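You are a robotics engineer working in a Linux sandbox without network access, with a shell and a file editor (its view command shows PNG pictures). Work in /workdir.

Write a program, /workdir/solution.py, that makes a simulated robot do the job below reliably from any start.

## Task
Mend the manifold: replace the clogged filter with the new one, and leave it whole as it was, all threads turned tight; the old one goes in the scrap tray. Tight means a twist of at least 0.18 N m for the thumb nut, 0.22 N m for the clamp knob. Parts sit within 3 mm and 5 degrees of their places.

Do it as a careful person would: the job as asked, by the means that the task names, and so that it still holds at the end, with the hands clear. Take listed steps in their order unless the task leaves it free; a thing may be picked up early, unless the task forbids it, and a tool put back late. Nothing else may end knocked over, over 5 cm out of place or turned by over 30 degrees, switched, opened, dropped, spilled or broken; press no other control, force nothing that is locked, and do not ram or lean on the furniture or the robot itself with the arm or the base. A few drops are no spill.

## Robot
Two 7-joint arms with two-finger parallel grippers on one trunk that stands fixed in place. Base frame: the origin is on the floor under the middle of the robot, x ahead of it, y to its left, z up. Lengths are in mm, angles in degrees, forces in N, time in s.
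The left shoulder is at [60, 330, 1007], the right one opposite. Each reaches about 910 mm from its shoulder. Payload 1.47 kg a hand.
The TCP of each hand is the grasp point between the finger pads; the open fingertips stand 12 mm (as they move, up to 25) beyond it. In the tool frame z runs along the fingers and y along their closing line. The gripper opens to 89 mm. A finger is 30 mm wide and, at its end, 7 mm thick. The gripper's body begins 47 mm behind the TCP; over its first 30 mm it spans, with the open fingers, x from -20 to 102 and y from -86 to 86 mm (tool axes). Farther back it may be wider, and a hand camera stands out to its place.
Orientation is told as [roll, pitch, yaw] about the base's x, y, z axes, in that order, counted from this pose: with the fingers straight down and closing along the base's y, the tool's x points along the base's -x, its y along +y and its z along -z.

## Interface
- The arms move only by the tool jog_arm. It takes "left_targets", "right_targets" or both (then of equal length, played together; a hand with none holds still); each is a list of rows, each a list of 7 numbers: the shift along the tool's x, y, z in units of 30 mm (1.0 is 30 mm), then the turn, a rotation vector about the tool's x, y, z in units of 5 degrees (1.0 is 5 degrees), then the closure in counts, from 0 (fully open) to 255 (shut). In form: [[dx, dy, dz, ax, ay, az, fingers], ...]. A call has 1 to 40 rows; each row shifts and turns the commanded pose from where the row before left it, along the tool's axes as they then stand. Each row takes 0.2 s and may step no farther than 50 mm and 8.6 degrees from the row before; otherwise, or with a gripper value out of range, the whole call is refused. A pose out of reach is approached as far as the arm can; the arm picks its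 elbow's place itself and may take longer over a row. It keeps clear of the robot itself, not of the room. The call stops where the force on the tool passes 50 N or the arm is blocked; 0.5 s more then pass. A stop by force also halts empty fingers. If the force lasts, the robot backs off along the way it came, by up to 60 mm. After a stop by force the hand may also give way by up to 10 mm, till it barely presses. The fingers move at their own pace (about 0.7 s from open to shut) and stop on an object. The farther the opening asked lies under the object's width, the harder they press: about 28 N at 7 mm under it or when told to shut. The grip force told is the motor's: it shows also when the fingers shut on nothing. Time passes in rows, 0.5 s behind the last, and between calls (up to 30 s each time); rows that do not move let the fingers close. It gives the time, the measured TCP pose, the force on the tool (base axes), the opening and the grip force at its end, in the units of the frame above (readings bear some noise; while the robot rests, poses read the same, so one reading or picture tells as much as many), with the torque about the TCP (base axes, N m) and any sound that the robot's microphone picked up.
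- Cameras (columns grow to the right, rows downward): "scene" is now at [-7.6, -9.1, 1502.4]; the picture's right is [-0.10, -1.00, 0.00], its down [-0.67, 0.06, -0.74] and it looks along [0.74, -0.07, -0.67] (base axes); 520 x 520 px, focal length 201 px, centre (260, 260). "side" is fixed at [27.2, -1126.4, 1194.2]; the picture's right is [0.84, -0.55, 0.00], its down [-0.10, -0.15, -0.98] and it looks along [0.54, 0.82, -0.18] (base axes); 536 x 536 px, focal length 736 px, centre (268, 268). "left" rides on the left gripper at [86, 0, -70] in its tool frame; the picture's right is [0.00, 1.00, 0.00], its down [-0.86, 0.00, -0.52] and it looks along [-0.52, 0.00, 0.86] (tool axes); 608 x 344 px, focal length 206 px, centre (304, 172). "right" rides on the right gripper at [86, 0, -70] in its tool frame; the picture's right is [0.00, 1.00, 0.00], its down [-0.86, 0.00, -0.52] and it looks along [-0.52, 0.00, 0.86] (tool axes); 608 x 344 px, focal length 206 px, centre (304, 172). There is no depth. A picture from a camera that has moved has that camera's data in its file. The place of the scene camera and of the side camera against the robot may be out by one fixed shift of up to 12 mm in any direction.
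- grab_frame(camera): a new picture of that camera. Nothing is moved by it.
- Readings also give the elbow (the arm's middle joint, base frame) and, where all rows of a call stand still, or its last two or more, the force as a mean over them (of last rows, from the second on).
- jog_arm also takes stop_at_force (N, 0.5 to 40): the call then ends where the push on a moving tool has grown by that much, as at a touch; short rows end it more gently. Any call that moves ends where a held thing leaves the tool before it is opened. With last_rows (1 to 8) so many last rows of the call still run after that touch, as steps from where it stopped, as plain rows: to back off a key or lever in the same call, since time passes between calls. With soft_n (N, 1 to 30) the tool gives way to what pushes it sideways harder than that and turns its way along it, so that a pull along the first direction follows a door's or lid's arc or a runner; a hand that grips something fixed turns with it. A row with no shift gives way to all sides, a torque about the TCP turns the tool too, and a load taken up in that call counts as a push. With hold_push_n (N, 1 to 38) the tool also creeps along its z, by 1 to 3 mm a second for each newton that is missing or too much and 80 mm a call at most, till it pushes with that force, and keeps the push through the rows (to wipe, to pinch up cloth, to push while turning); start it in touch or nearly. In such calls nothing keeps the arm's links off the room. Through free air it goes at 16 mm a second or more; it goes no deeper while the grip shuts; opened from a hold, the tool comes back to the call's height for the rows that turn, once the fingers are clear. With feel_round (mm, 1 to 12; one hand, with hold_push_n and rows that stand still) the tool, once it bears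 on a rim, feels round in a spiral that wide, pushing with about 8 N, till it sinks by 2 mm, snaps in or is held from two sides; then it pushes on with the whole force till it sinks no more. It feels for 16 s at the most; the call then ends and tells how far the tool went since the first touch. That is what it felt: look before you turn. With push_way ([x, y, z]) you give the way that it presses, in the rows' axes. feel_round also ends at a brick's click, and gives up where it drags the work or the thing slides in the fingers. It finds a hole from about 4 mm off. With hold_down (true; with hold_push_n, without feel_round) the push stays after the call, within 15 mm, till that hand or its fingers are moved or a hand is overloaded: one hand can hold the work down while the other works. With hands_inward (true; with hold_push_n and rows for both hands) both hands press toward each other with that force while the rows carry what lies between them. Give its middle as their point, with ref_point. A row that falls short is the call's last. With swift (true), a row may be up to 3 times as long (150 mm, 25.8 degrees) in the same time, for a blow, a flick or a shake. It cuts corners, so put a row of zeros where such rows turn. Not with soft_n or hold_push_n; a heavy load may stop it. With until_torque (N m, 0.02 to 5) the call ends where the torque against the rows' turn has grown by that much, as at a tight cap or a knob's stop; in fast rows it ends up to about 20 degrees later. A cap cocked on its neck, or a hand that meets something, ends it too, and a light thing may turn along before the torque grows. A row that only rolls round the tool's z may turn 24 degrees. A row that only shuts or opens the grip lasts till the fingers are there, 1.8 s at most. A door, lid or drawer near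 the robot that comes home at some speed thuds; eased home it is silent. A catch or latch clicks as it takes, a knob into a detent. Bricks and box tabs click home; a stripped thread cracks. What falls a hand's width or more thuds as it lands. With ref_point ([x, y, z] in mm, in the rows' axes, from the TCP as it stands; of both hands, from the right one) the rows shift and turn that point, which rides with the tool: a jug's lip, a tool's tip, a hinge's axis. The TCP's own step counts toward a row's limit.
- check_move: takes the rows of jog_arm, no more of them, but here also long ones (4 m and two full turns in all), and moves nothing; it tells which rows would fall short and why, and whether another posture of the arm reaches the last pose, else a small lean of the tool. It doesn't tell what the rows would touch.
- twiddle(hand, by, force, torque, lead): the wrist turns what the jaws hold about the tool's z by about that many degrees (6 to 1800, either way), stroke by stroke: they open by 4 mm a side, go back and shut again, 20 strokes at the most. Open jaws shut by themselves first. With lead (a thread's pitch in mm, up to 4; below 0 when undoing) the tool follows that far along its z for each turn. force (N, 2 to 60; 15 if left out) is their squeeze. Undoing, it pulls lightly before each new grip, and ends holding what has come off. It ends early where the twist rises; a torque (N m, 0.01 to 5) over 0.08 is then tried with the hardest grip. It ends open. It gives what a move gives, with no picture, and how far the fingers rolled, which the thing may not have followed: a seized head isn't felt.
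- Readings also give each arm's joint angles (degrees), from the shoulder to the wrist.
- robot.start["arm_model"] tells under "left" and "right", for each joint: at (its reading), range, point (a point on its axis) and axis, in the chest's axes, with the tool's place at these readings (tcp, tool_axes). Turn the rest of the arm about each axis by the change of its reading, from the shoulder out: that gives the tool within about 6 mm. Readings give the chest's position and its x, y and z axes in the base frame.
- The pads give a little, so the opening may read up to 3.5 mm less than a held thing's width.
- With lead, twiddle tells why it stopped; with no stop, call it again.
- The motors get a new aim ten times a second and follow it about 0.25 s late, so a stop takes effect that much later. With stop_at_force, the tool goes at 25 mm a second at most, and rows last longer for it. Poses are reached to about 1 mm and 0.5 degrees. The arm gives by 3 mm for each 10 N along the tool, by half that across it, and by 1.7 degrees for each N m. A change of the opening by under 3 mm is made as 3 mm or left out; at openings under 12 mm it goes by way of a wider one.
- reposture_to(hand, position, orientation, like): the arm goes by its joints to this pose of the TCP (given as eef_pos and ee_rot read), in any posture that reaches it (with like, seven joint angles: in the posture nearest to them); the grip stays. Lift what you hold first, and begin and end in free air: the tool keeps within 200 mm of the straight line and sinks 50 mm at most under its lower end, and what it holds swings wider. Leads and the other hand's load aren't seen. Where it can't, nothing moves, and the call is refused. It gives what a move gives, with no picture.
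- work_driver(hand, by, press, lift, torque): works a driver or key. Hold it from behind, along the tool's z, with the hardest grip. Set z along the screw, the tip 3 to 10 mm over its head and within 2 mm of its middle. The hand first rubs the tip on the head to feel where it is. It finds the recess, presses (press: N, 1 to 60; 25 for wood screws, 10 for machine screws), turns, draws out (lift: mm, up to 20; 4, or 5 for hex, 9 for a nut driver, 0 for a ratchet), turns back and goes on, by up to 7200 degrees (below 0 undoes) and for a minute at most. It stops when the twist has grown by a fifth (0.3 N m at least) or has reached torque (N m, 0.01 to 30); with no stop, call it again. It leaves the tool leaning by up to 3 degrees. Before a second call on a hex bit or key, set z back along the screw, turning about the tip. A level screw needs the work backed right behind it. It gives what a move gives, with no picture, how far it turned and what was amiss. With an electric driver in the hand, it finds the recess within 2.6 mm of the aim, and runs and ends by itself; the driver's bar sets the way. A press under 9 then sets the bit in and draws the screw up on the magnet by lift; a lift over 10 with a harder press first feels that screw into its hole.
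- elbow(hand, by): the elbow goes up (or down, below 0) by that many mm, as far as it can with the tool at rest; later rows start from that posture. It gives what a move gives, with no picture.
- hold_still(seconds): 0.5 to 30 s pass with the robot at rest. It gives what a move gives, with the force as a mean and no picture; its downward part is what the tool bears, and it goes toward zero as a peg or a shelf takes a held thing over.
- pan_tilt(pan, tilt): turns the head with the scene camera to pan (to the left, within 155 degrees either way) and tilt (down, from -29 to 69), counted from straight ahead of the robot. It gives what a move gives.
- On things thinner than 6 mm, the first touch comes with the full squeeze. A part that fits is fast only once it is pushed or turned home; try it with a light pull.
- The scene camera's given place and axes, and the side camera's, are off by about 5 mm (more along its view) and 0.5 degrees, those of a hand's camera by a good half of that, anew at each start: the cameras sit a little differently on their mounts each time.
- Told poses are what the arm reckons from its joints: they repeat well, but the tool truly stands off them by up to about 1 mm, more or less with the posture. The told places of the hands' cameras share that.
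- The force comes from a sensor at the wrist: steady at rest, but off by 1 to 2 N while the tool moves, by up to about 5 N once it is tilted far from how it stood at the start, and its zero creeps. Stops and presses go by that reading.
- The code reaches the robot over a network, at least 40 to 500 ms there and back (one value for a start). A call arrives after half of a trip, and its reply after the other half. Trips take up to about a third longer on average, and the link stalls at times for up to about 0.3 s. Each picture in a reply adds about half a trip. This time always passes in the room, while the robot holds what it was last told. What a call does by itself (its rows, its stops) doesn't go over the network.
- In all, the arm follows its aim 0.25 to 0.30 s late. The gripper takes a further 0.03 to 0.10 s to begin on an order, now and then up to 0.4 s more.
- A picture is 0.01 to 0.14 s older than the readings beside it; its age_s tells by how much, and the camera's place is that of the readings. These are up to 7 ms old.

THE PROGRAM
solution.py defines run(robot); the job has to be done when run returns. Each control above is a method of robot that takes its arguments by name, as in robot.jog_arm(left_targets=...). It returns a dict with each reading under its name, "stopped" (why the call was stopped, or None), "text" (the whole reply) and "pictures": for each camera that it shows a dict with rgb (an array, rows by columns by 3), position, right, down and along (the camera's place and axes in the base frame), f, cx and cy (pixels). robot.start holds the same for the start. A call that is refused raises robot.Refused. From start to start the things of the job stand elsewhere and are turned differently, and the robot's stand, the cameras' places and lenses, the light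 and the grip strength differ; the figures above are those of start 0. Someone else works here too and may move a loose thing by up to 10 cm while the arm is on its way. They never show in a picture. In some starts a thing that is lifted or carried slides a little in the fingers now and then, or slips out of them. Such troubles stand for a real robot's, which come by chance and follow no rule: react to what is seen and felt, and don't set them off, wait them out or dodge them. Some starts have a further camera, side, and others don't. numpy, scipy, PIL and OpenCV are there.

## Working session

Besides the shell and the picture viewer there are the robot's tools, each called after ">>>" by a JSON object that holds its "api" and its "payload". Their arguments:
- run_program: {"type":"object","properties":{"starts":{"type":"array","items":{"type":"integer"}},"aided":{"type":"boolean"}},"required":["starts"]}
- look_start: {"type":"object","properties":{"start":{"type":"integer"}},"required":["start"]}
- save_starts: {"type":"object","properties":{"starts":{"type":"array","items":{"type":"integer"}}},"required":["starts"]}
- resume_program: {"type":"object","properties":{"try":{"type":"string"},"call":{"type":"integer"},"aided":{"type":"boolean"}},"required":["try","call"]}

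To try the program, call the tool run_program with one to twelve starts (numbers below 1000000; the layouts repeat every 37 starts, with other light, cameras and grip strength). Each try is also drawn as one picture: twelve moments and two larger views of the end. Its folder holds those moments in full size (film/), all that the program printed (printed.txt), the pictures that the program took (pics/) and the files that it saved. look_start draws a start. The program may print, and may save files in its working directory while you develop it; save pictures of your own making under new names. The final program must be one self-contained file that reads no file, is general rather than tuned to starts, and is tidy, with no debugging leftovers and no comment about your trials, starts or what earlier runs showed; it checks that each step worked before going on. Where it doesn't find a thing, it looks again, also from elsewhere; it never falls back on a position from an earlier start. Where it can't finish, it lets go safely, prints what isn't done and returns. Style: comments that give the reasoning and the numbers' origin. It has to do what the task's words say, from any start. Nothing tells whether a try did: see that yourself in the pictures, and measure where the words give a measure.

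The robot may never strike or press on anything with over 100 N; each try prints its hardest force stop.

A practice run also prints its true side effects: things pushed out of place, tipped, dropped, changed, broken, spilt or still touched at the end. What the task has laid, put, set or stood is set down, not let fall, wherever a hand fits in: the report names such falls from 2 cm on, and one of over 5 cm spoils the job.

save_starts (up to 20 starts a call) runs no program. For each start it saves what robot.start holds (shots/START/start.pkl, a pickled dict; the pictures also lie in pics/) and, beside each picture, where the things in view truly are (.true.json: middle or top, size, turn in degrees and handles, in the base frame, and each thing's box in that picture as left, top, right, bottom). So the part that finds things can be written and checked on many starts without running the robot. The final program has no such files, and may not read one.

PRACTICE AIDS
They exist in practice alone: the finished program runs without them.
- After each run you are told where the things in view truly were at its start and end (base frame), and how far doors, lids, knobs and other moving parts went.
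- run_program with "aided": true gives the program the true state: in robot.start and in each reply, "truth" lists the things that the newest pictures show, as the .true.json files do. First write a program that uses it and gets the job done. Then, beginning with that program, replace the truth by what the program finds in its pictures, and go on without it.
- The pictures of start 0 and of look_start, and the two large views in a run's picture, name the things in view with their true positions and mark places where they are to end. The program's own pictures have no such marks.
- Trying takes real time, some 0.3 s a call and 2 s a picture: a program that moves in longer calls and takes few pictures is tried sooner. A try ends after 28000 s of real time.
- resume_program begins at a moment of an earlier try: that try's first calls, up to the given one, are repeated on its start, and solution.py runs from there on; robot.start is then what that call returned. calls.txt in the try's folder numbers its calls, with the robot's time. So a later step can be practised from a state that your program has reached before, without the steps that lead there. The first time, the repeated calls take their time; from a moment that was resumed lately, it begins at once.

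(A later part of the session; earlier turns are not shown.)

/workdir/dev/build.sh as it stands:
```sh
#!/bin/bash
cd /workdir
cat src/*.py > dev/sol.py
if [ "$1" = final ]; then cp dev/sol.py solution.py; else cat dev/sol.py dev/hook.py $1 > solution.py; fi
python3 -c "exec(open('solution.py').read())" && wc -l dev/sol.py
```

```bash
cd /workdir; ls; wc -l src/*.py; cat dev/mkresume.py; cat /tmp/x1.py
```

```text
dev
pics
runs
shots
solution.py
src
src_v1
start0
  136 src/a_head.py
  291 src/b_vision.py
  263 src/c_hand.py
  153 src/d_bench.py
  217 src/e_scout.py
  411 src/f_job.py
 1471 total
"""mkresume.py run step_index [extra.py] -> solution.py that goes on from the start of that bring step; prints the call"""
import sys,re,subprocess
run,k=sys.argv[1],int(sys.argv[2])
L=open(f'/workdir/runs/{run}/trace.txt').read().split('\n')
nums=lambda s:[float(x) for x in re.findall(r'-?\d+\.\d+',s)]
cams=[nums(l.split('cam')[1]) for l in L if '< calibrate' in l]
sv=nums(next(l for l in L if '< survey' in l).split('=')[1])
hands=[re.search(r'calibrate\((\w+)',l)[1] for l in L if '> calibrate' in l]
br=[i for i,l in enumerate(L) if '> bring' in l]; i=br[k-1]
call=int(re.search(r'#(\d+)',L[i])[1]); T={}
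for l in L[:i]:
    m=re.search(r'TRUTH ([a-z ]+) (\[.*\])',l)
    if m: T[m[1]]=eval(m[2])
extra=f'''
_steps = Job.steps
def _resume_init(s, robot):
    _T["job"] = s; _T["n"] = {call}
    st = dict(robot.start); st.setdefault("chest position", [0.1, 0.1, 1006.8])
    pics = {{}}
    for c in ("left", "right"):
        r = robot.r.grab_frame(camera=c); pics[c] = r["pictures"][c]
        for q, v in r.items(): st.setdefault(q, v)
    st["pictures"] = pics; robot.start = st
    _jinit(s, robot)
    a = np.array({sv}); s.bench = b = Bench(a[:3], a[3:6], (a[6:9], a[9:12]), (a[12:15], a[15:18]))
    for n, e in zip({hands}, {cams}):
        h = next(h for h in s.hands if h.name == n); h.camera_error = np.array(e); h.take_stock()
        h.closure = float(np.clip((89.8 - h.opening) / 0.3545, 0, 255))
    s.main = next(h for h in s.hands if h.name == {hands[0]!r})
    T = {T}
    for p in (*COVERS, OLD_FILTER, NEW_FILTER):
        if p.name in T:
            c = np.array(T[p.name]); f = c - p.height / 2 * UP
            if apart(c, b.post) < 5: b.forget(p); b.stack[p] = p.seat
            else: b.note(p, Place(np.append(f[:2], b.level if f[2] < 742.5 else b.tray[2]), UP))
Job.__init__ = _resume_init
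Job.steps = lambda s: _steps(s)[{k}:]
'''
if len(sys.argv)>3: extra+=open(sys.argv[3]).read()
open('/tmp/extra.py','w').write(extra); subprocess.run(['/workdir/dev/build.sh','/tmp/extra.py']); print('call',call,L[i])
Job.steps = lambda s: [x for x in _steps(s) if x[0] == "fit the thumb nut"]
```

```bash
cd /workdir; cat src/a_head.py src/b_vision.py
```

```text
"""Mend the manifold: take its stack off the post, swap the filter, build it up again.

The stack is, from the top: clamp knob, fiber washer, bowl, thumb nut, end disc, filter.
Everything is found with the hand cameras and confirmed by touch or by a second look.
A part that has been moved or has slipped from the fingers is searched for and stood up again.
Lengths are in mm, angles in degrees, forces in N and torques in N m.
"""
from collections import namedtuple
from itertools import product

import cv2
import numpy as np
from scipy.optimize import least_squares
from scipy.spatial.transform import Rotation

UP = np.array([0.0, 0.0, 1.0])


class Trouble(Exception):
    """A step has failed and cannot be made good."""


class Mishap(Trouble):
    """A move has gone wrong, but the step may be tried again."""


class Dropped(Trouble):
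    """The carried part has left the fingers."""

    def __init__(self, hand, part, place):
        super().__init__(f"the {part.name} slipped from the fingers")
        self.hand, self.part, self.place = hand, part, place


# ---------------------------------------------------------------------------------------
# The parts. All are round, so a few measures taken from close pictures describe them.
#   seat:    height of the foot above the bench when the part is in its place
#   bite:    how far below its top the fingertips take it (flat parts: all but 0.5 mm)
#   rests:   the tilts at which it can lie on a level surface
#   rims:    its visible circles, as (radius, height, end face +1/-1/0, lies on the wall)
#   patches: its coloured rings, as (radius, height, end face or 0 for the wall, colour);
#            the first one's colour is what the part is searched for by
#   wall:    heights between which it has its full radius
Part = namedtuple("Part", "name radius height seat bite rests rims patches wall")


def ring(name, radius, bore, height, seat, bite, colour, band=None):
    """A part that is alike at both ends; band is the height of its coloured end rings."""
    rims = [(r, h, face, r == radius) for r in (radius, bore)
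            for h, face in ((height, 1), (0, -1))]
    patches = [((radius + bore) / 2, h, face, colour) for h, face in ((height, 1), (0, -1))]
    if band:
        rims += [(radius, band, 0, True), (radius, height - band, 0, True)]
    inset = (band or height) / 2
    patches += [(radius, inset, 0, colour), (radius, height - inset, 0, colour)]
    return Part(name, radius, height, seat, bite, (0, 90), tuple(rims), tuple(patches), (0, height))


KNOB = Part("clamp knob", 19, 25, 142, 15, (0, 52, 90, 180),
            ((19, 25, 1, True), (19, 14, -1, True), (2.2, 25, 1, False), (8, 0, -1, False)),
            ((12, 25, 1, "black"), (0.6, 25, 1, "brass"), (19, 20, 0, "black"),
             (14, 14, -1, "black")), (14, 25))
# Seen from right above, the knob's top shines grey and its brass centre pale yellow.
KNOB_FROM_ABOVE = KNOB._replace(patches=((12, 25, 1, "dull"), (0.6, 25, 1, "yellow")))
BOWL = Part("filter bowl", 25.5, 94, 44, 32, (0, 90, 180),
            ((22.5, 94, 1, False), (3.1, 94, 1, False), (25.5, 90.5, 0, True),
             (25.5, 61, 0, True), (25.5, 30, 0, True), (25.5, 0, -1, True)),
            ((25.5, 38, 0, "green"), (25.5, 53, 0, "green"), (1, 94, 1, "black")), (0, 90))
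WASHER = ring("fiber washer", 11, 3.3, 4, 138, 3.5, "red")
NUT = ring("thumb nut", 13, 5.2, 11, 114, 9, "brass")
DISC = ring("end disc", 16, 5.4, 6, 108, 5.5, "black")
OLD_FILTER = ring("clogged filter", 14, 10.4, 60, 48, 20, "beige", band=5)
NEW_FILTER = ring("new filter", 14, 10.4, 60, 48, 20, "blue", band=5)

COVERS = (KNOB, WASHER, BOWL, NUT, DISC)        # what lies over the filter, from the top
STACK_TOP = KNOB.seat + KNOB.height
ROD_TOP = 155           # tip of the post above the bench
THREAD = 6              # both threads run this far from their first turn to their seat
TIGHT = {NUT: 0.18, KNOB: 0.22}     # the twists that the task asks for
TRAY_SIZE = (150, 110)
TRAY_RIM, TRAY_FLOOR = 30, 4

# Where a part is: the middle of its foot, and the direction from there to its top.
Place = namedtuple("Place", "foot axis")


def unit(vector):
    return vector / np.linalg.norm(vector, axis=-1, keepdims=True)


def heading(angle):
    """The level direction at this angle from the base's x."""
    return np.array([np.cos(np.radians(angle)), np.sin(np.radians(angle)), 0.0])


def leaning(tilt, toward):
    """The direction that is tilted from the vertical by so much, toward this heading."""
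    return np.cos(np.radians(tilt)) * UP + np.sin(np.radians(tilt)) * heading(toward)


def apart(a, b):
    """Distance of two points as seen from above."""
    return np.hypot(a[..., 0] - b[..., 0], a[..., 1] - b[..., 1])


def middle(part, place):
    return place.foot + place.axis * part.height / 2


def centred(part, point, axis):
    """The place of a part whose middle is at this point."""
    return Place(point - axis * part.height / 2, axis)


def lowest(part, place):
    """The level of the part's lowest point."""
    return place.foot[2] + min(height * place.axis[2] - radius * np.hypot(*place.axis[:2])
                               for radius, height, _, _ in part.rims)


def stands(place):
    return place.axis[2] > 0.9999


def landing(part):
    """The height at which a part that is let down the post comes to rest."""
    return part.seat + THREAD * (part in TIGHT)


def is_tall(part):
    return part.height > 2 * part.radius


def is_reversible(part):
    return 180 not in part.rests

# ---------------------------------------------------------------------------------------
# Seeing

def ramp(value, low, high):
    return np.clip((value - low) / (high - low), 0, 1)


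def sample(image, pixels):
    """The image's values at a table of (column, row) places; 0 outside the picture."""
    return cv2.remap(image, np.float32(pixels), None, cv2.INTER_LINEAR)


class View:
    """A picture of a hand camera, with the edge and colour maps that parts are matched to."""

    def __init__(self, picture, hand):
        self.f = picture["f"]
        self.centre = np.array([picture["cx"], picture["cy"]]) - 0.5
        self.hand, self.p, self.R = hand, hand.p, hand.R
        self.mount(hand.camera_error)
        self.free = self.outside_gripper(picture["rgb"].shape[:2], hand.opening)

        # The commonest hue is the bench's grey; dividing by it cancels light and colour cast.
        rgb = cv2.GaussianBlur(picture["rgb"].astype(np.float32), (0, 0), 0.7)
        usual = rgb[(self.free > 0) & (rgb.min(2) > 35)][::7]
        for _ in range(3):
            off = np.linalg.norm(unit(usual) - unit(np.median(usual, axis=0)), axis=1)
            usual = usual[off <= np.percentile(off, 70)]
        rgb /= np.median(usual, axis=0)
        self.rgb = rgb
        # Logarithms make edges and hues the same in light and shade; the 0.1 hides grain.
        log = np.log(rgb + 0.1)
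        dx = cv2.Sobel(log, cv2.CV_32F, 1, 0, ksize=1) / 2
        dy = cv2.Sobel(log, cv2.CV_32F, 0, 1, ksize=1) / 2
        xx, xy, yy = (dx * dx).sum(2), (dx * dy).sum(2), (dy * dy).sum(2)
        self.gradients = np.dstack([xx + yy, xx - yy, 2 * xy])

        red, blue = log[..., 0] - log[..., 1], log[..., 2] - log[..., 1]
        self.grey = rgb.mean(2)
        around = cv2.blur(self.grey * self.free, (81, 81)) / (cv2.blur(self.free, (81, 81)) + 1e-3)
        self.colours = {
            "red": ramp(red, 0.3, 0.55),
            "brass": ramp(-blue, 0.25, 0.5) * ramp(red, 0, 0.1) * ramp(-red, -0.6, -0.45),
            "beige": ramp(red - blue, 0.12, 0.25) * ramp(blue, -0.65, -0.45) * ramp(-red, -0.35, -0.25),
            "green": ramp(-blue, 0.12, 0.22) * ramp(-red, -0.12, -0.06),
            "blue": ramp(blue - red, 0.25, 0.55),
            "yellow": ramp(-blue, 0.08, 0.2) * ramp(-red, -0.6, -0.45),
            "dull": ramp(-self.grey, -1.2, -0.9) * ramp(-np.hypot(red, blue), -0.3, -0.15),
            "black": ramp(-self.grey / np.maximum(around, 0.5), -0.85, -0.65)
            * ramp(-np.hypot(red, blue), -0.35, -0.2),
        }

    def mount(self, error):
        """Place the camera, given its shift and turn (six numbers) from the told mount."""
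        axes = self.R @ self.hand.camera_axes
        self.eye = self.p + self.R @ self.hand.camera_at + axes @ error[:3]
        self.axes = axes @ Rotation.from_rotvec(error[3:], degrees=True).as_matrix()

    def project(self, points):
        seen = (points - self.eye) @ self.axes
        return seen[..., :2] / np.maximum(seen[..., 2:], 1) * self.f + self.centre

    def scale(self, point):
        """Pixels to the millimetre at this point."""
        return self.f / max((point - self.eye) @ self.axes[:, 2], 50)

    def outside_gripper(self, shape, opening):
        """1 where the picture shows the room, 0 on the fingers and the palm (4 mm to spare)."""
        free = np.ones(shape, np.float32)
        inner, tip = opening / 2, fingertip(opening)
        finger = ((inner - 2, tip + 3), (inner + 10, tip + 3), (inner - 2, -25), (inner + 20, -15))
        linkage = ((inner, -15), (inner + 20, -15), (inner / 2 + 52, -45), (5, -45))
        for side in (1, -1):
            for piece in (finger, linkage):
                corners = np.array([[x, side * y, z] for x in (-17, 17) for y, z in piece])
                outline = self.project(self.p + corners @ self.R.T).astype(np.int32)
                cv2.fillConvexPoly(free, cv2.convexHull(outline), 0)
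        free[-35:] = 0
        return free

    def from_above(self, image, xs, ys, z):
        """The image laid onto the level plane z, with rows along xs and columns along ys."""
        grid = np.stack([*np.meshgrid(xs, ys, indexing="ij"), np.full((len(xs), len(ys)), z)], -1)
        return sample(image, self.project(grid))


class Shape:
    """Points on the edges and patches of a part that one view can see at a given place."""

    def __init__(self, view, part, place):
        self.view = view
        foot, axis = place
        across = unit(np.cross(axis, view.eye - foot + [0.01, 0.02, 0]))
        turn = np.linspace(0, 2 * np.pi, 32, endpoint=False)[:, None]
        outward = np.cos(turn) * across + np.sin(turn) * np.cross(axis, across)

        def circle(radius, height, face, wall):
            points = foot + height * axis + radius * outward
            to_eye = unit(view.eye - points)
            seen = (face * to_eye @ axis > 0.15) | (wall & ((to_eye * outward).sum(1) > 0.15))
            return points[seen], np.cross(axis, outward[seen])

        edges = [circle(*rim) for rim in part.rims]
        # The wall's two outlines lie where the sight lines graze it.
        toward = np.cross(across, axis)
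        graze = min(part.radius / max((view.eye - foot) @ toward, 1e-3), 1)
        if graze < 1:
            heights = np.arange(part.wall[0] + 2, part.wall[1], 6)[:, None]
            for side in (1, -1):
                out = graze * toward + side * np.sqrt(1 - graze ** 2) * across
                edges.append((foot + part.radius * out + heights * axis, np.tile(axis, (len(heights), 1))))
        self.points, along = (np.concatenate(column) for column in zip(*edges))
        run = view.project(self.points + 0.1 * along) - view.project(self.points)
        normal = np.arctan2(run[:, 0], -run[:, 1])
        self.cos, self.sin = np.cos(2 * normal), np.sin(2 * normal)
        self.patches = [(circle(r, h, face, face == 0)[0][::2], colour)
                        for r, h, face, colour in part.patches]

    def edges(self, shifts):
        """For each shift and edge point: the squared gradient, and the part of it that lies
        across the edge less the part that lies along it."""
        pixels = self.view.project(self.points + shifts[:, None])
        total, straight, slanted = np.moveaxis(sample(self.view.gradients, pixels), 2, 0)
        return total, straight * self.cos + slanted * self.sin

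    def likeness(self, shifts):
        """0 to 1: edges run the right way, whatever their contrast, and the colours agree."""
        total, across = self.edges(shifts)
        outline = (across / (total + 0.03 ** 2)).mean(1)      # 0.03 a pixel is mere grain
        colours = [sample(self.view.colours[colour], self.view.project(points + shifts[:, None]))
                   for points, colour in self.patches if len(points)]
        return np.sqrt(np.maximum(outline, 0) * (np.hstack(colours).mean(1) if colours else 0))

    def sharpness(self, shifts):
        """Peaks where the model's edges lie exactly on the picture's."""
        total, across = self.edges(shifts)
        return np.sqrt(np.maximum(total + across, 0) / 2).mean(1)


def lattice(directions, span, step):
    """All shifts of up to span along one or two directions."""
    ticks = np.arange(-np.ceil(span / step), np.ceil(span / step) + 1) * step
    return np.stack(np.meshgrid(*[ticks] * len(directions)), -1).reshape(-1, len(directions)) @ directions


LEVEL = np.eye(3)[:2]
SEEN = 0.55             # likeness from which a part counts as seen; clutter gets up to 0.5
SURE = 0.62             # and from which no second look is needed


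def likeliest(results):
    """The best of these (likeness, place) pairs."""
    return max(results, key=lambda result: result[0], default=(0, None))


def match(view, part, place, span, directions=LEVEL):
    """Slide the part about this place until it fits the picture; gives (likeness, place)."""
    pixel = 1 / view.scale(middle(part, place))
    shifts = lattice(directions, span, 1.3 * pixel)
    foot = place.foot + shifts[Shape(view, part, place).likeness(shifts).argmax()]
    shape = Shape(view, part, Place(foot, place.axis))
    shifts = lattice(directions, 1.5 * pixel, 0.15 * pixel)
    shift = shifts[shape.sharpness(shifts).argmax()]
    return shape.likeness(shift[None])[0], Place(foot + shift, place.axis)


def fit(views, part, centre, span, level):
    """Find how a part lies, any way round, within span of centre; gives (likeness, place).
    The first view gives its direction, and a second one, if there is one, its distance."""
    first = views[0]

    def settle(centre, axis, span, depth):
        ray = unit(centre - first.eye)
        side = unit(np.cross(ray, first.axes[:, 1]))
        across = np.array([side, np.cross(ray, side)])
        likeness, place = match(first, part, centred(part, centre, axis), span, across)
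        for view in views[1:]:
            other, place = match(view, part, place, depth, unit(middle(part, place) - first.eye)[None])
            likeness = np.sqrt(likeness * other)
        return likeness, place

    def refine(centre, axis):
        result = settle(centre, axis, 8, 8)
        for step in (12, 12, 6, 6, 3):
            centre, axis = middle(part, result[1]), result[1].axis
            frame = Rotation.align_vectors([axis], [UP])[0]
            axes = [axis] + [frame.apply(leaning(step, toward)) for toward in range(0, 360, 60)]
            result = likeliest(settle(centre, axis, 2, 3) for axis in axes)
        return result

    # Try all directions, 15 to 25 degrees apart, and refine the best with either end on top.
    ends = (1,) if is_reversible(part) else (1, -1)
    axes = [leaning(tilt, toward) for tilt, count in ((0, 1), (25, 10), (52, 19), (90, 24))
            for toward in np.arange(count) * 360 / count]
    _, rough = likeliest(settle(centre, end * axis, span, 45) for axis in axes for end in ends)
    likeness, place = likeliest(refine(middle(part, rough), end * rough.axis) for end in ends)

    # Tilt and distance are seen poorly, so a way of resting on a level surface, and then one
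    # on the bench at this level, is preferred if it fits nearly as well.
    axis = -place.axis if is_reversible(part) and place.axis[2] < 0 else place.axis
    toward = np.degrees(np.arctan2(axis[1], axis[0]))
    axis = max((leaning(tilt, toward) for tilt in part.rests), key=lambda rest: rest @ axis)
    resting = settle(middle(part, place), axis, 3, 3)
    ray = middle(part, resting[1]) - first.eye
    foot = resting[1].foot + ray / ray[2] * (level - lowest(part, resting[1]))
    matches = [match(view, part, Place(foot, axis), 2) for view in views]
    on_bench = np.prod([m[0] for m in matches]) ** (1 / len(views)), matches[0][1]
    return next(result for result in (on_bench, resting, (likeness, place)) if result[0] > likeness - 0.08)


def spots_of(view, part, xs, ys, z, allowed=lambda spot: True):
    """The most marked spots of the part's colour and size on the plane z, where allowed."""
    seen = view.from_above(view.colours[part.patches[0][3]] * view.free, xs, ys, z)
    size = part.radius / (xs[1] - xs[0])
    spot = cv2.GaussianBlur(seen, (0, 0), 0.6 * size) - cv2.GaussianBlur(seen, (0, 0), 1.6 * size)
    peak = (spot == cv2.dilate(spot, np.ones((2 * int(size) + 1,) * 2))) & (spot > 0.05)
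    rows, columns = np.nonzero(peak)
    points = [np.array([xs[rows[k]], ys[columns[k]], z]) for k in np.argsort(-spot[peak])]
    return [point for point in points if allowed(point)][:6]


def bench_height(views):
    """The level at which the bench's stains and scratches coincide in two views from above."""
    xs, ys = np.arange(450, 950, 4.0), np.arange(-380, 380, 4.0)
    marks = [np.clip(cv2.GaussianBlur(v.grey, (0, 0), 1.5) - cv2.GaussianBlur(v.grey, (0, 0), 4),
                     -0.01, 0.01) * cv2.erode(v.free, np.ones((15, 15))) for v in views]

    def agreement(z):
        a, b = (v.from_above(m, xs, ys, z) for v, m in zip(views, marks))
        # Lines that run from one camera to the other coincide at any level: take them out.
        a, b = (m - m.mean(1, keepdims=True) * (m != 0) for m in (a, b))
        # The cameras are not calibrated yet and may disagree by 8 mm in x.
        return max((np.roll(a, k, 0) * b).sum() for k in range(-2, 3)) / np.sqrt(
            (a * a).sum() * (b * b).sum() + 1e-12)

    return max(np.arange(600, 900, 4.0), key=agreement)


def strongest_line(evidence, xs, ys, length):
    """The stretch of this length, within 25 degrees of the y axis, with the most evidence.
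    Gives its middle and the level normal that points away from the robot."""
    step = ys[1] - ys[0]
    rows, columns = np.indices(evidence.shape)
    best = -np.inf
    for slope in np.tan(np.radians(np.arange(-25, 25.1, 0.5))):
        sheared = sample(evidence, np.dstack([columns, rows + slope * ys[columns] / step]))
        summed = cv2.blur(sheared, (int(length / step), 1), borderType=cv2.BORDER_CONSTANT)
        if summed.max() > best:
            best = summed.max()
            i, j = np.unravel_index(summed.argmax(), summed.shape)
            line = np.array([xs[i] + slope * ys[j], ys[j], 0]), unit(np.array([1, -slope, 0]))
    return line


def find_tray(views, xs, ys, level):
    """The middle of the red tray, or None. What is hidden counts neither for nor against."""
    step = xs[1] - xs[0]
    votes = sum(v.from_above((2 * v.colours["red"] - 1) * v.free, xs, ys, level + TRAY_RIM / 2)
                for v in views)
    u, w = np.meshgrid(*[np.arange(-96, 97, step)] * 2, indexing="ij")
    best, found = 0.3, None       # at least three tenths of it must show
    for angle in np.radians(np.arange(0, 180, 10)):
        box = ((abs(u * np.cos(angle) + w * np.sin(angle)) < TRAY_SIZE[0] / 2)
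               & (abs(w * np.cos(angle) - u * np.sin(angle)) < TRAY_SIZE[1] / 2))
        cover = cv2.filter2D(votes, -1, np.float32(box / box.sum()), borderType=cv2.BORDER_CONSTANT)
        if cover.max() > best:
            best = cover.max()
            i, j = np.nonzero(cover > 0.97 * best)
            found = np.array([xs[i].mean(), ys[j].mean(), level + TRAY_FLOOR])
    return found



def find_leaflet(views, post, ys):
    """The leaflet's foot is a step from grey to white behind the manifold."""
    xs = np.arange(post[0] + 70, post[0] + 500, 3.0)
    step = 0
    for view in views:
        light, shown = (view.from_above(m, xs, ys, post[2]) for m in (np.log(view.grey + 0.1), view.free))
        step += np.clip(light[6:] - light[:-6], -0.2, 0.2) * (shown[6:] * shown[:-6] > 0.99)
    return strongest_line(np.float32(step), xs[3:-3], ys, 420)


def find_edge(views, post, ys):
    """The bench's front edge is a thin line of bare wood before the manifold."""
    xs = np.arange(post[0] - 400, post[0] - 40, 3.0)
    wood = sum(view.from_above(np.clip(view.rgb[..., 0] - view.rgb[..., 2], 0, 0.4) * view.free,
                               xs, ys, post[2]) for view in views)
    return strongest_line(wood - cv2.blur(wood, (1, 11)), xs, ys, 900)
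```

```bash
cd /workdir; cat src/c_hand.py src/d_bench.py
```

```text
# ---------------------------------------------------------------------------------------
# Moving

# A pose of the tool. Its fingers always close along a level line: from straight down it is
# leant (camera side up, if positive) and then turned about the vertical.
Pose = namedtuple("Pose", "p yaw lean")
# A part in the fingers: its foot in the tool's axes, and the lean at which it is upright.
Held = namedtuple("Held", "part foot lean")
DOWN = np.diag([-1.0, 1.0, -1.0])

# The wrist's bearing is counted from the direction shoulder to tool. At 180 the camera is on
# the far side and the last joint in its middle; 45 to 315 keeps that joint off its stops.
BEARINGS = sorted(range(45, 316, 15), key=lambda bearing: abs(bearing - 180))
LEANS = (0, 10, 20, 30, 40)         # leaning draws the wrist back, and so adds to the reach
# Beyond these leans the gripper's body or the wrist comes down onto the bench.
LEAST_LEAN, MOST_LEAN = -30, 62
REACH = 645                         # shoulder to wrist; the arm's model is straight at 649


def attitude(yaw, lean):
    """The tool's axes, as columns."""
    return Rotation.from_euler("yz", [lean, yaw], degrees=True).as_matrix() @ DOWN


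def upright_at(axis):
    """The lean at which this direction, given in the tool's axes, points up."""
    return round(float(np.degrees(np.arctan2(axis[0], -axis[2]))), 1)


def between(a, b, share):
    return Pose(*(u + (v - u) * share for u, v in zip(a, b)))


def sweep(a, b):
    """How far the hand's outline moves between two poses; it lies about 115 mm out."""
    return np.linalg.norm(b.p - a.p) + 2 * np.hypot(b.yaw - a.yaw, b.lean - a.lean)


def raised(pose, by):
    return pose._replace(p=pose.p + by * UP)


def fingertip(opening):
    """How far the fingertips stand beyond the TCP: 12 mm when open and 25 at the most,
    as they swing on 55 mm links."""
    return np.sqrt(55 ** 2 - (opening / 2 - 8.9) ** 2) - 30


def way_to_put(part, upright):
    """The best way of resting that a held part can be brought to, as (its tilt, the lean)."""
    options = [(180, np.clip(upright, LEAST_LEAN, MOST_LEAN))]
    # Any part settles from 8 degrees off, and a flat one falls flat from 50 (it balances at 67).
    flat = part.height < part.radius
    for tilt, sign, turn in product(part.rests, (1, -1), (0, 360, -360)):
        exact = upright + sign * tilt + turn
        lean = np.clip(exact, *((-20, 35) if flat else (LEAST_LEAN, MOST_LEAN)))
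        if abs(lean - exact) <= (50 if flat and tilt == 0 else 8):
            options.append((tilt, lean))
    return min(options, key=lambda option: (option[0], abs(option[1])))


# Points on the outline of the gripper's body, the camera and the flange, in the tool's axes.
BODY = np.array([(x, y, -47) for x in np.linspace(-20, 102, 6) for y in np.linspace(-45, 45, 5)]
                + [(x, y, z) for x in (-50, 105) for y in (-45, -22, 0, 22, 45) for z in (-95, -140)])
RIM = np.array([heading(angle) for angle in range(0, 360, 45)])


class Hand:
    """One arm with its gripper and camera."""

    def __init__(self, robot, name):
        self.robot, self.name = robot, name
        self.side = 1 if name == "left" else -1
        self.shoulder = np.add(robot.start["chest position"], [60, 330 * self.side, 0])
        # It waits before its own shoulder, out of the other's way.
        self.home = Pose(self.shoulder + [390, 70 * self.side, 45], self.side * 180.0, 0.0)
        self.held, self.closure = None, 0.0
        self.read(robot.start)
        self.take_stock(near=0.0)
        picture = robot.start["pictures"][name]
        self.camera_at = self.R.T @ (picture["position"] - self.p)
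        self.camera_axes = self.R.T @ np.column_stack([picture[k] for k in ("right", "down", "along")])
        self.camera_error = np.zeros(6)

    def read(self, reply):
        self.p = np.array(reply[self.name + "_eef_pos"], float)
        self.R = Rotation.from_euler("xyz", reply[self.name + "_ee_rot"], degrees=True).as_matrix() @ DOWN
        self.opening = reply[self.name + "_opening"]
        self.force = np.array(reply[self.name + "_ft_force"], float)
        self.twist = reply[self.name + "_moment"][2]

    def take_stock(self, near=None):
        """Count on from the measured pose, as the robot does after a stop. Of the yaws that
        are whole turns apart, take the one in the wrist's range, or the one nearest to near."""
        self.aim_p, self.aim_R = self.p, self.R
        near = self.yaw_for(self.p, 180) if near is None else near
        yaw = near + (np.degrees(np.arctan2(-self.R[0, 1], self.R[1, 1])) - near + 180) % 360 - 180
        self.pose = Pose(self.p, yaw, np.degrees(np.arctan2(self.R[2, 0], -self.R[2, 2])))

    def look(self):
        return View(self.robot.grab_frame(camera=self.name)["pictures"][self.name], self)

    # Poses

    def yaw_for(self, point, bearing):
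        way = point - self.shoulder
        return np.degrees(np.arctan2(way[1], way[0])) + self.side * bearing

    def wrist(self, pose):
        """By the arm's model the wrist's middle lies 247 mm behind the TCP and 76 mm off the
        tool's axis; at full reach that is toward the shoulder."""
        z = attitude(pose.yaw, pose.lean)[:, 2]
        behind = pose.p - 247 * z
        return behind + 76 * unit(np.cross(z, np.cross(self.shoulder - behind, z)))

    def stretch(self, pose):
        return np.linalg.norm(self.wrist(pose) - self.shoulder)

    def reaches(self, pose):
        bearing = self.side * (pose.yaw - self.yaw_for(pose.p, 0))
        return 30 < bearing < 330 and self.stretch(pose) < REACH

    def above(self, pose, by):
        """The pose raised by so much, or as far as the arm reaches."""
        while by > 0 and self.stretch(raised(pose, by)) > REACH - 1:
            by -= 3
        return raised(pose, max(by, 0))

    def aimed(self, point, distance, bearing, lean, aside=0):
        """The pose whose z axis points at this point from this distance."""
        yaw = self.yaw_for(point, bearing)
        return Pose(point - attitude(yaw, lean) @ [0, self.side * aside, distance], yaw, lean)

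    def grasping(self, part, place, bearing, lean):
        """The pose for taking a part, with the middle of the bite between the fingertips."""
        upside_down = is_tall(part) and place.axis[2] < -0.3
        point = place.foot + place.axis * (part.bite / 2 if upside_down else part.height - part.bite / 2)
        depth = part.bite / 2 if stands(place) else max(part.bite / 2, 6)
        # The fingers stay 0.5 mm above what the part rests on. Where a leaning finger's lower
        # corner would not, they take it up to 9 mm nearer to that corner, and then less deeply.
        room = point[2] - lowest(part, place) - 0.5
        sin, cos = abs(np.sin(np.radians(lean))), np.cos(np.radians(lean))
        shift = np.clip(15 - (room - depth * cos) / sin, 0, 9) if lean else 0
        depth = min(depth, (room - (15 - shift) * sin) / cos)
        yaw = self.yaw_for(point, bearing)
        in_tool = [-np.sign(lean) * shift, 0, fingertip(2 * part.radius) - depth]
        return Pose(point - attitude(yaw, lean) @ in_tool, yaw, lean)

    def can_lift(self, part, foot, lean, by):
        """Whether the arm reaches a part that stands here, and lifts it by so much."""
        grasp = self.grasping(part, Place(foot, UP), 180, lean)
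        return max(self.stretch(grasp), self.stretch(raised(grasp, by))) < REACH - 3

    def carrying(self, foot, yaw):
        """The pose in which the held part stands upright with its foot at this point."""
        return Pose(foot - attitude(yaw, self.held.lean) @ self.held.foot, yaw, self.held.lean)

    def touching_down(self, spot, yaw, lean):
        """The pose in which the held part, or else a finger, comes down on this spot."""
        pose = Pose(np.zeros(3), yaw, lean)
        centre = middle(self.held.part, self.held_place(pose))
        return pose._replace(p=spot - [*centre[:2], self.tips(pose, self.opening)[:, 2].min()])

    def held_place(self, pose=None):
        """Where the held part is in this pose, or by the last reading."""
        p, R = (pose.p, attitude(pose.yaw, pose.lean)) if pose else (self.p, self.R)
        return Place(p + R @ self.held.foot, R @ attitude(0, self.held.lean)[2])

    def tips(self, pose, opening):
        """Points, about 25 mm apart, on the outline of the fingers and of what they hold."""
        tip = fingertip(opening)
        points = [[(x, side * (opening / 2 + y), z) for x in (-15, 0, 15) for side in (1, -1)
                   for y, z in ((0, tip), (8, tip), (16, 0), (28, -22), (42, -47))]]
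        if self.held:
            part, foot, lean = self.held
            points += [foot + (radius * RIM + height * UP) @ attitude(0, lean)
                       for radius, height, _, _ in part.rims]
        return pose.p + np.vstack(points) @ attitude(pose.yaw, pose.lean).T

    def body(self, pose):
        """Points on the outline of the rest of the hand, and under the wrist (55 mm thick)."""
        return np.vstack([pose.p + BODY @ attitude(pose.yaw, pose.lean).T,
                          self.wrist(pose) + 40 * RIM - 55 * UP])

    # Motions

    def play(self, steps, **options):
        """Run (shift, turn) steps in the tool's axes; True if nothing stopped them."""
        rows = [[float(v) for v in (*(shift / 30), *(turn / 5), self.closure)] for shift, turn in steps]
        rows.append([0.0] * 6 + [self.closure])       # a still row lets the arm settle
        for first in range(0, len(rows), 40):
            reply = self.robot.jog_arm(**{self.name + "_targets": rows[first:first + 40]}, **options)
            self.read(reply)
            if reply["stopped"]:
                self.take_stock()
                break
        # The fingers are told to shut 9 mm too far, so without the part they close in.
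        if self.held and (self.opening < 2 * self.held.part.radius - 5
                          or "left the tool" in (reply["stopped"] or "")):
            dropped, self.held = Dropped(self, self.held.part, self.held_place()), None
            raise dropped
        return not reply["stopped"]

    def go(self, pose, pace=35.0, touch=None, bound=False):
        """Move straight to the pose, by pace mm a row. With touch, stop at that force and
        return False. bound says that the hand holds something that is fixed."""
        start = self.pose._replace(p=self.aim_p)
        askew = Rotation.from_matrix(self.aim_R @ attitude(start.yaw, start.lean).T).as_rotvec()
        turn = np.hypot(pose.yaw - start.yaw, pose.lean - start.lean) + np.degrees(np.linalg.norm(askew))
        count = int(max(1, np.ceil(np.linalg.norm(pose.p - start.p) / pace), np.ceil(turn / 8)))
        steps = []
        for share in np.arange(1, count + 1) / count:
            p, yaw, lean = between(start, pose, share)
            R = Rotation.from_rotvec(askew * (1 - share)).as_matrix() @ attitude(yaw, lean)
            steps.append((self.aim_R.T @ (p - self.aim_p),
                          Rotation.from_matrix(self.aim_R.T @ R).as_rotvec(degrees=True)))
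            self.aim_p, self.aim_R = p, R
        self.pose = pose
        if not self.play(steps, **({"stop_at_force": touch} if touch else {})):
            if touch:
                return False
            raise Mishap(f"the {self.name} arm was stopped on its way")
        if not bound:
            if np.linalg.norm(self.p - pose.p) > 5:
                self.take_stock()
                raise Mishap(f"the {self.name} arm fell short of a pose")
            # Rows are relative, so the reckoned aim drifts off the robot's own. Taking over
            # half of each miss removes the drift without chasing the 0.3 mm of scatter.
            miss = Rotation.from_matrix(self.R @ self.aim_R.T).as_rotvec()
            self.aim_p = (self.aim_p + self.p) / 2
            self.aim_R = Rotation.from_rotvec(miss / 2).as_matrix() @ self.aim_R
        return True

    def roll(self, by, rise=0.0, pace=23.9, **options):
        """Turn the upright tool about its axis (anticlockwise from above, if positive) by pace
        degrees a row, rising as it goes; True if nothing stopped it."""
        count = int(np.ceil(abs(by) / pace))
        self.aim_p = self.aim_p - rise * self.aim_R[:, 2]
        self.aim_R = self.aim_R @ Rotation.from_euler("z", -by, degrees=True).as_matrix()
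        self.pose = Pose(self.pose.p + rise * UP, self.pose.yaw + by, self.pose.lean)
        return self.play([(-rise / count * UP, -by / count * UP)] * count, **options)

    def open_to(self, opening):
        """Opening and counts are in line: 89.8 mm at 0, and 0.3545 mm less for each count."""
        self.held = None
        self.closure = float(np.clip((89.8 - opening) / 0.3545, 0, 255))
        self.play([])

    def grip(self, part, place):
        """Close on a part; True if the fingers stopped at its width."""
        self.open_to(2 * part.radius - 9)
        if abs(self.opening - 2 * part.radius) > 3:
            return False
        # Closing has centred the part between the fingers and laid it along them.
        lean = upright_at(place.axis @ attitude(self.pose.yaw, self.pose.lean))
        centre = (middle(part, place) - self.p) @ self.R * [1, 0, 1]
        self.held = Held(part, centre - attitude(0, lean)[2] * part.height / 2, lean)
        return True

    def let_go(self, part, rise):
        self.open_to(2 * part.radius + 14)
        self.go(self.above(self.pose, rise), pace=10)


# ---------------------------------------------------------------------------------------
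# Keeping clear

class Bench:
    """What is known of the things on the bench, and the free ways between them."""

    def __init__(self, post, tray, leaflet, edge):
        self.post = post                            # where the post's axis meets the bench
        self.tray = tray                            # middle of the tray's floor
        self.leaflet, self.edge = leaflet, edge     # lines, each as (middle, normal)
        self.stack = {part: part.seat for part in (*COVERS, OLD_FILTER)}    # heights on the post
        self.loose = {}                             # places of the parts that lie elsewhere

    @property
    def level(self):
        return self.post[2]

    def on_post(self, height):
        return Place(self.post + height * UP, UP)

    def place_of(self, part):
        return self.on_post(self.stack[part]) if part in self.stack else self.loose[part]

    def is_stood(self, part):
        """Whether the part stands on the bare bench, where pictures measure it exactly."""
        place = self.loose.get(part)
        return place is not None and stands(place) and abs(place.foot[2] - self.level) < 0.5

    def in_tray(self, part):
        place = self.place_of(part)
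        return (apart(middle(part, place), self.tray) < TRAY_SIZE[1] / 2
                and lowest(part, place) < self.level + TRAY_RIM / 2)

    def forget(self, part):
        self.stack.pop(part, None)
        self.loose.pop(part, None)

    def note(self, part, place):
        self.forget(part)
        if apart(place.foot, self.post) < 3 and stands(place):
            # Pictures give heights to 3 mm; within that, a place where it can rest is meant.
            height = place.foot[2] - self.level
            rest = min(part.seat, landing(part), key=lambda rest: abs(rest - height))
            self.stack[part] = rest if abs(rest - height) < 3 else height
        else:
            self.loose[part] = place

    def presume(self, part, place):
        """Till it is seen again, a part is taken to stand right under where it was held."""
        spot = middle(part, place)
        floor = self.tray[2] if apart(spot, self.tray) < TRAY_SIZE[1] / 2 else self.level
        self.note(part, self.on_post(landing(part)) if apart(spot, self.post) < 12
                  else Place(np.append(spot[:2], floor), UP))

    def spots(self, view, part, near, span, height):
        """Spots of the part's colour within span of a point that no other thing accounts for."""
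        xs, ys = (np.arange(-span, span, 2.0) + c for c in near[:2])
        return spots_of(view, part, xs, ys, self.level + height, lambda spot: (
            self.leaflet_gap(spot) > 0 and self.edge_gap(spot) > -20
            and not self.is_taken(spot, but=part)))

    def is_taken(self, spot, but):
        return any(apart(spot, middle(part, place)) < part.radius + 5
                   for part, place in self.loose.items() if part is not but)

    def edge_gap(self, points):
        return (points - self.edge[0]) @ self.edge[1]

    def leaflet_gap(self, points):
        """The leaflet is 420 mm wide and 265 mm high, and leans back by 1 in 2."""
        at, normal = self.leaflet
        height, along = points[..., 2] - self.level, np.array([-normal[1], normal[0], 0])
        return np.maximum.reduce([0.9 * (0.5 * height - (points - at) @ normal),
                                  abs((points - at) @ along) - 215, height - 270])

    def gap(self, points, but=None):
        """Distance of these points from the nearest thing on the bench."""
        # Upright cylinders as (middle of the top, radius): the manifold's plate, its block with
        # the ports, the post (thickened, lest it slip between the points), the tray, the parts.
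        things = [(self.post + top * UP, radius) for top, radius in ((10, 82), (42, 60), (ROD_TOP, 14))]
        things.append((self.tray + (TRAY_RIM - TRAY_FLOOR) * UP, np.hypot(*TRAY_SIZE) / 2))
        for part in (*self.stack, *self.loose):
            if part is not but:
                foot, axis = self.place_of(part)
                upper = foot + part.radius * np.hypot(*axis[:2]) * UP
                things += [(upper + share * part.height * axis, part.radius) for share in (0, 0.5, 1)]
        tops, radii = (np.array(column) for column in zip(*things))
        gaps = np.maximum(apart(points[:, None], tops) - radii, points[:, 2:] - tops[:, 2])
        return min(gaps.min(), self.leaflet_gap(points).min())

    def clearance(self, hand, pose):
        """Distance of the hand in this pose, and of what it holds, from everything."""
        points = np.vstack([hand.tips(pose, hand.opening), hand.body(pose)])
        return min(self.gap(points), points[:, 2].min() - self.level)

    def working_room(self, hand, pose, opening, part):
        """The same for a hand whose fingers are meant to be at the bench and at this part."""
        body = hand.body(pose)
        return min(self.gap(hand.tips(pose, opening), but=part), self.gap(body),
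                   body[:, 2].min() - self.level)

    def clear_above(self, hand, pose, room):
        """The pose, raised till it has this much room or the arm's reach ends."""
        while self.clearance(hand, pose) < room and hand.reaches(raised(pose, 5)):
            pose = raised(pose, 5)
        return pose

    def route(self, hand, goal):
        """Poses that lead up, across and down to the goal, no higher than need be; or None."""
        start = hand.pose
        limit = max(REACH + 2, hand.stretch(start) + 1)

        def climb(pose, level):
            """Straight up as far as the arm reaches, then on up while drawing in."""
            straight = hand.above(pose, level - pose.p[2])
            top = raised(straight, max(level - straight.p[2], 0))
            for _ in range(60):
                if hand.stretch(top) > REACH:
                    top = top._replace(p=top.p + 3 * unit((hand.shoulder - top.p) * [1, 1, 0]))
            return [straight, top]

        def is_free(way, slack):
            path = (between(a, b, share) for a, b in zip(way, way[1:])
                    for share in np.linspace(0, 1, int(sweep(a, b) / 10) + 2))
            # At speed the arm strays by some 10 mm from its line; near the ends it does not.
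            return all(hand.stretch(pose) < limit and self.clearance(hand, pose) + slack
                       > min(20, 5 + 0.2 * min(sweep(pose, way[0]), sweep(pose, way[-1])))
                       for pose in path)

        least = min(start.p[2], goal.p[2])
        if not hand.held and apart(start.p, goal.p) > 80:
            # An empty hand goes over the tallest part, wherever that may have been moved.
            least = max(least, self.level + BOWL.height + 40)
        for slack, level in product((0, 8, 15), np.arange(least, max(least, self.level + 350) + 1, 5)):
            way = climb(start, level) + climb(goal, level)[::-1]
            if is_free(way, slack):
                return way + [goal]
        return None

    def free_spots(self, part, cost):
        """Spots for this part, ordered by the given cost and by their want of room."""
        xs, ys = np.arange(-200, 200, 10.0), np.arange(-500, 500, 10.0)
        spots = self.post + np.stack(np.meshgrid(xs, ys, [0]), -1).reshape(-1, 3)
        # The hand's body sweeps 112 mm round a part and its fingers 55 mm; the body clears
        # whatever is lower than 60 mm. A part that rolls should stay on the bench.
        gaps = [apart(spots, self.post) - 150, apart(spots, self.tray) - 150,
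                self.leaflet_gap(spots) - 110, self.edge_gap(spots) - 95]
        for other, place in self.loose.items():
            tallest = max(part.height, other.height)
            room = 145 if tallest > 60 else 100 if tallest > 30 else 80
            gaps.append(apart(spots, middle(other, place)) - room)
        return spots[np.argsort(cost(spots) - 30 * np.minimum(np.min(gaps, 0), 0))]
```

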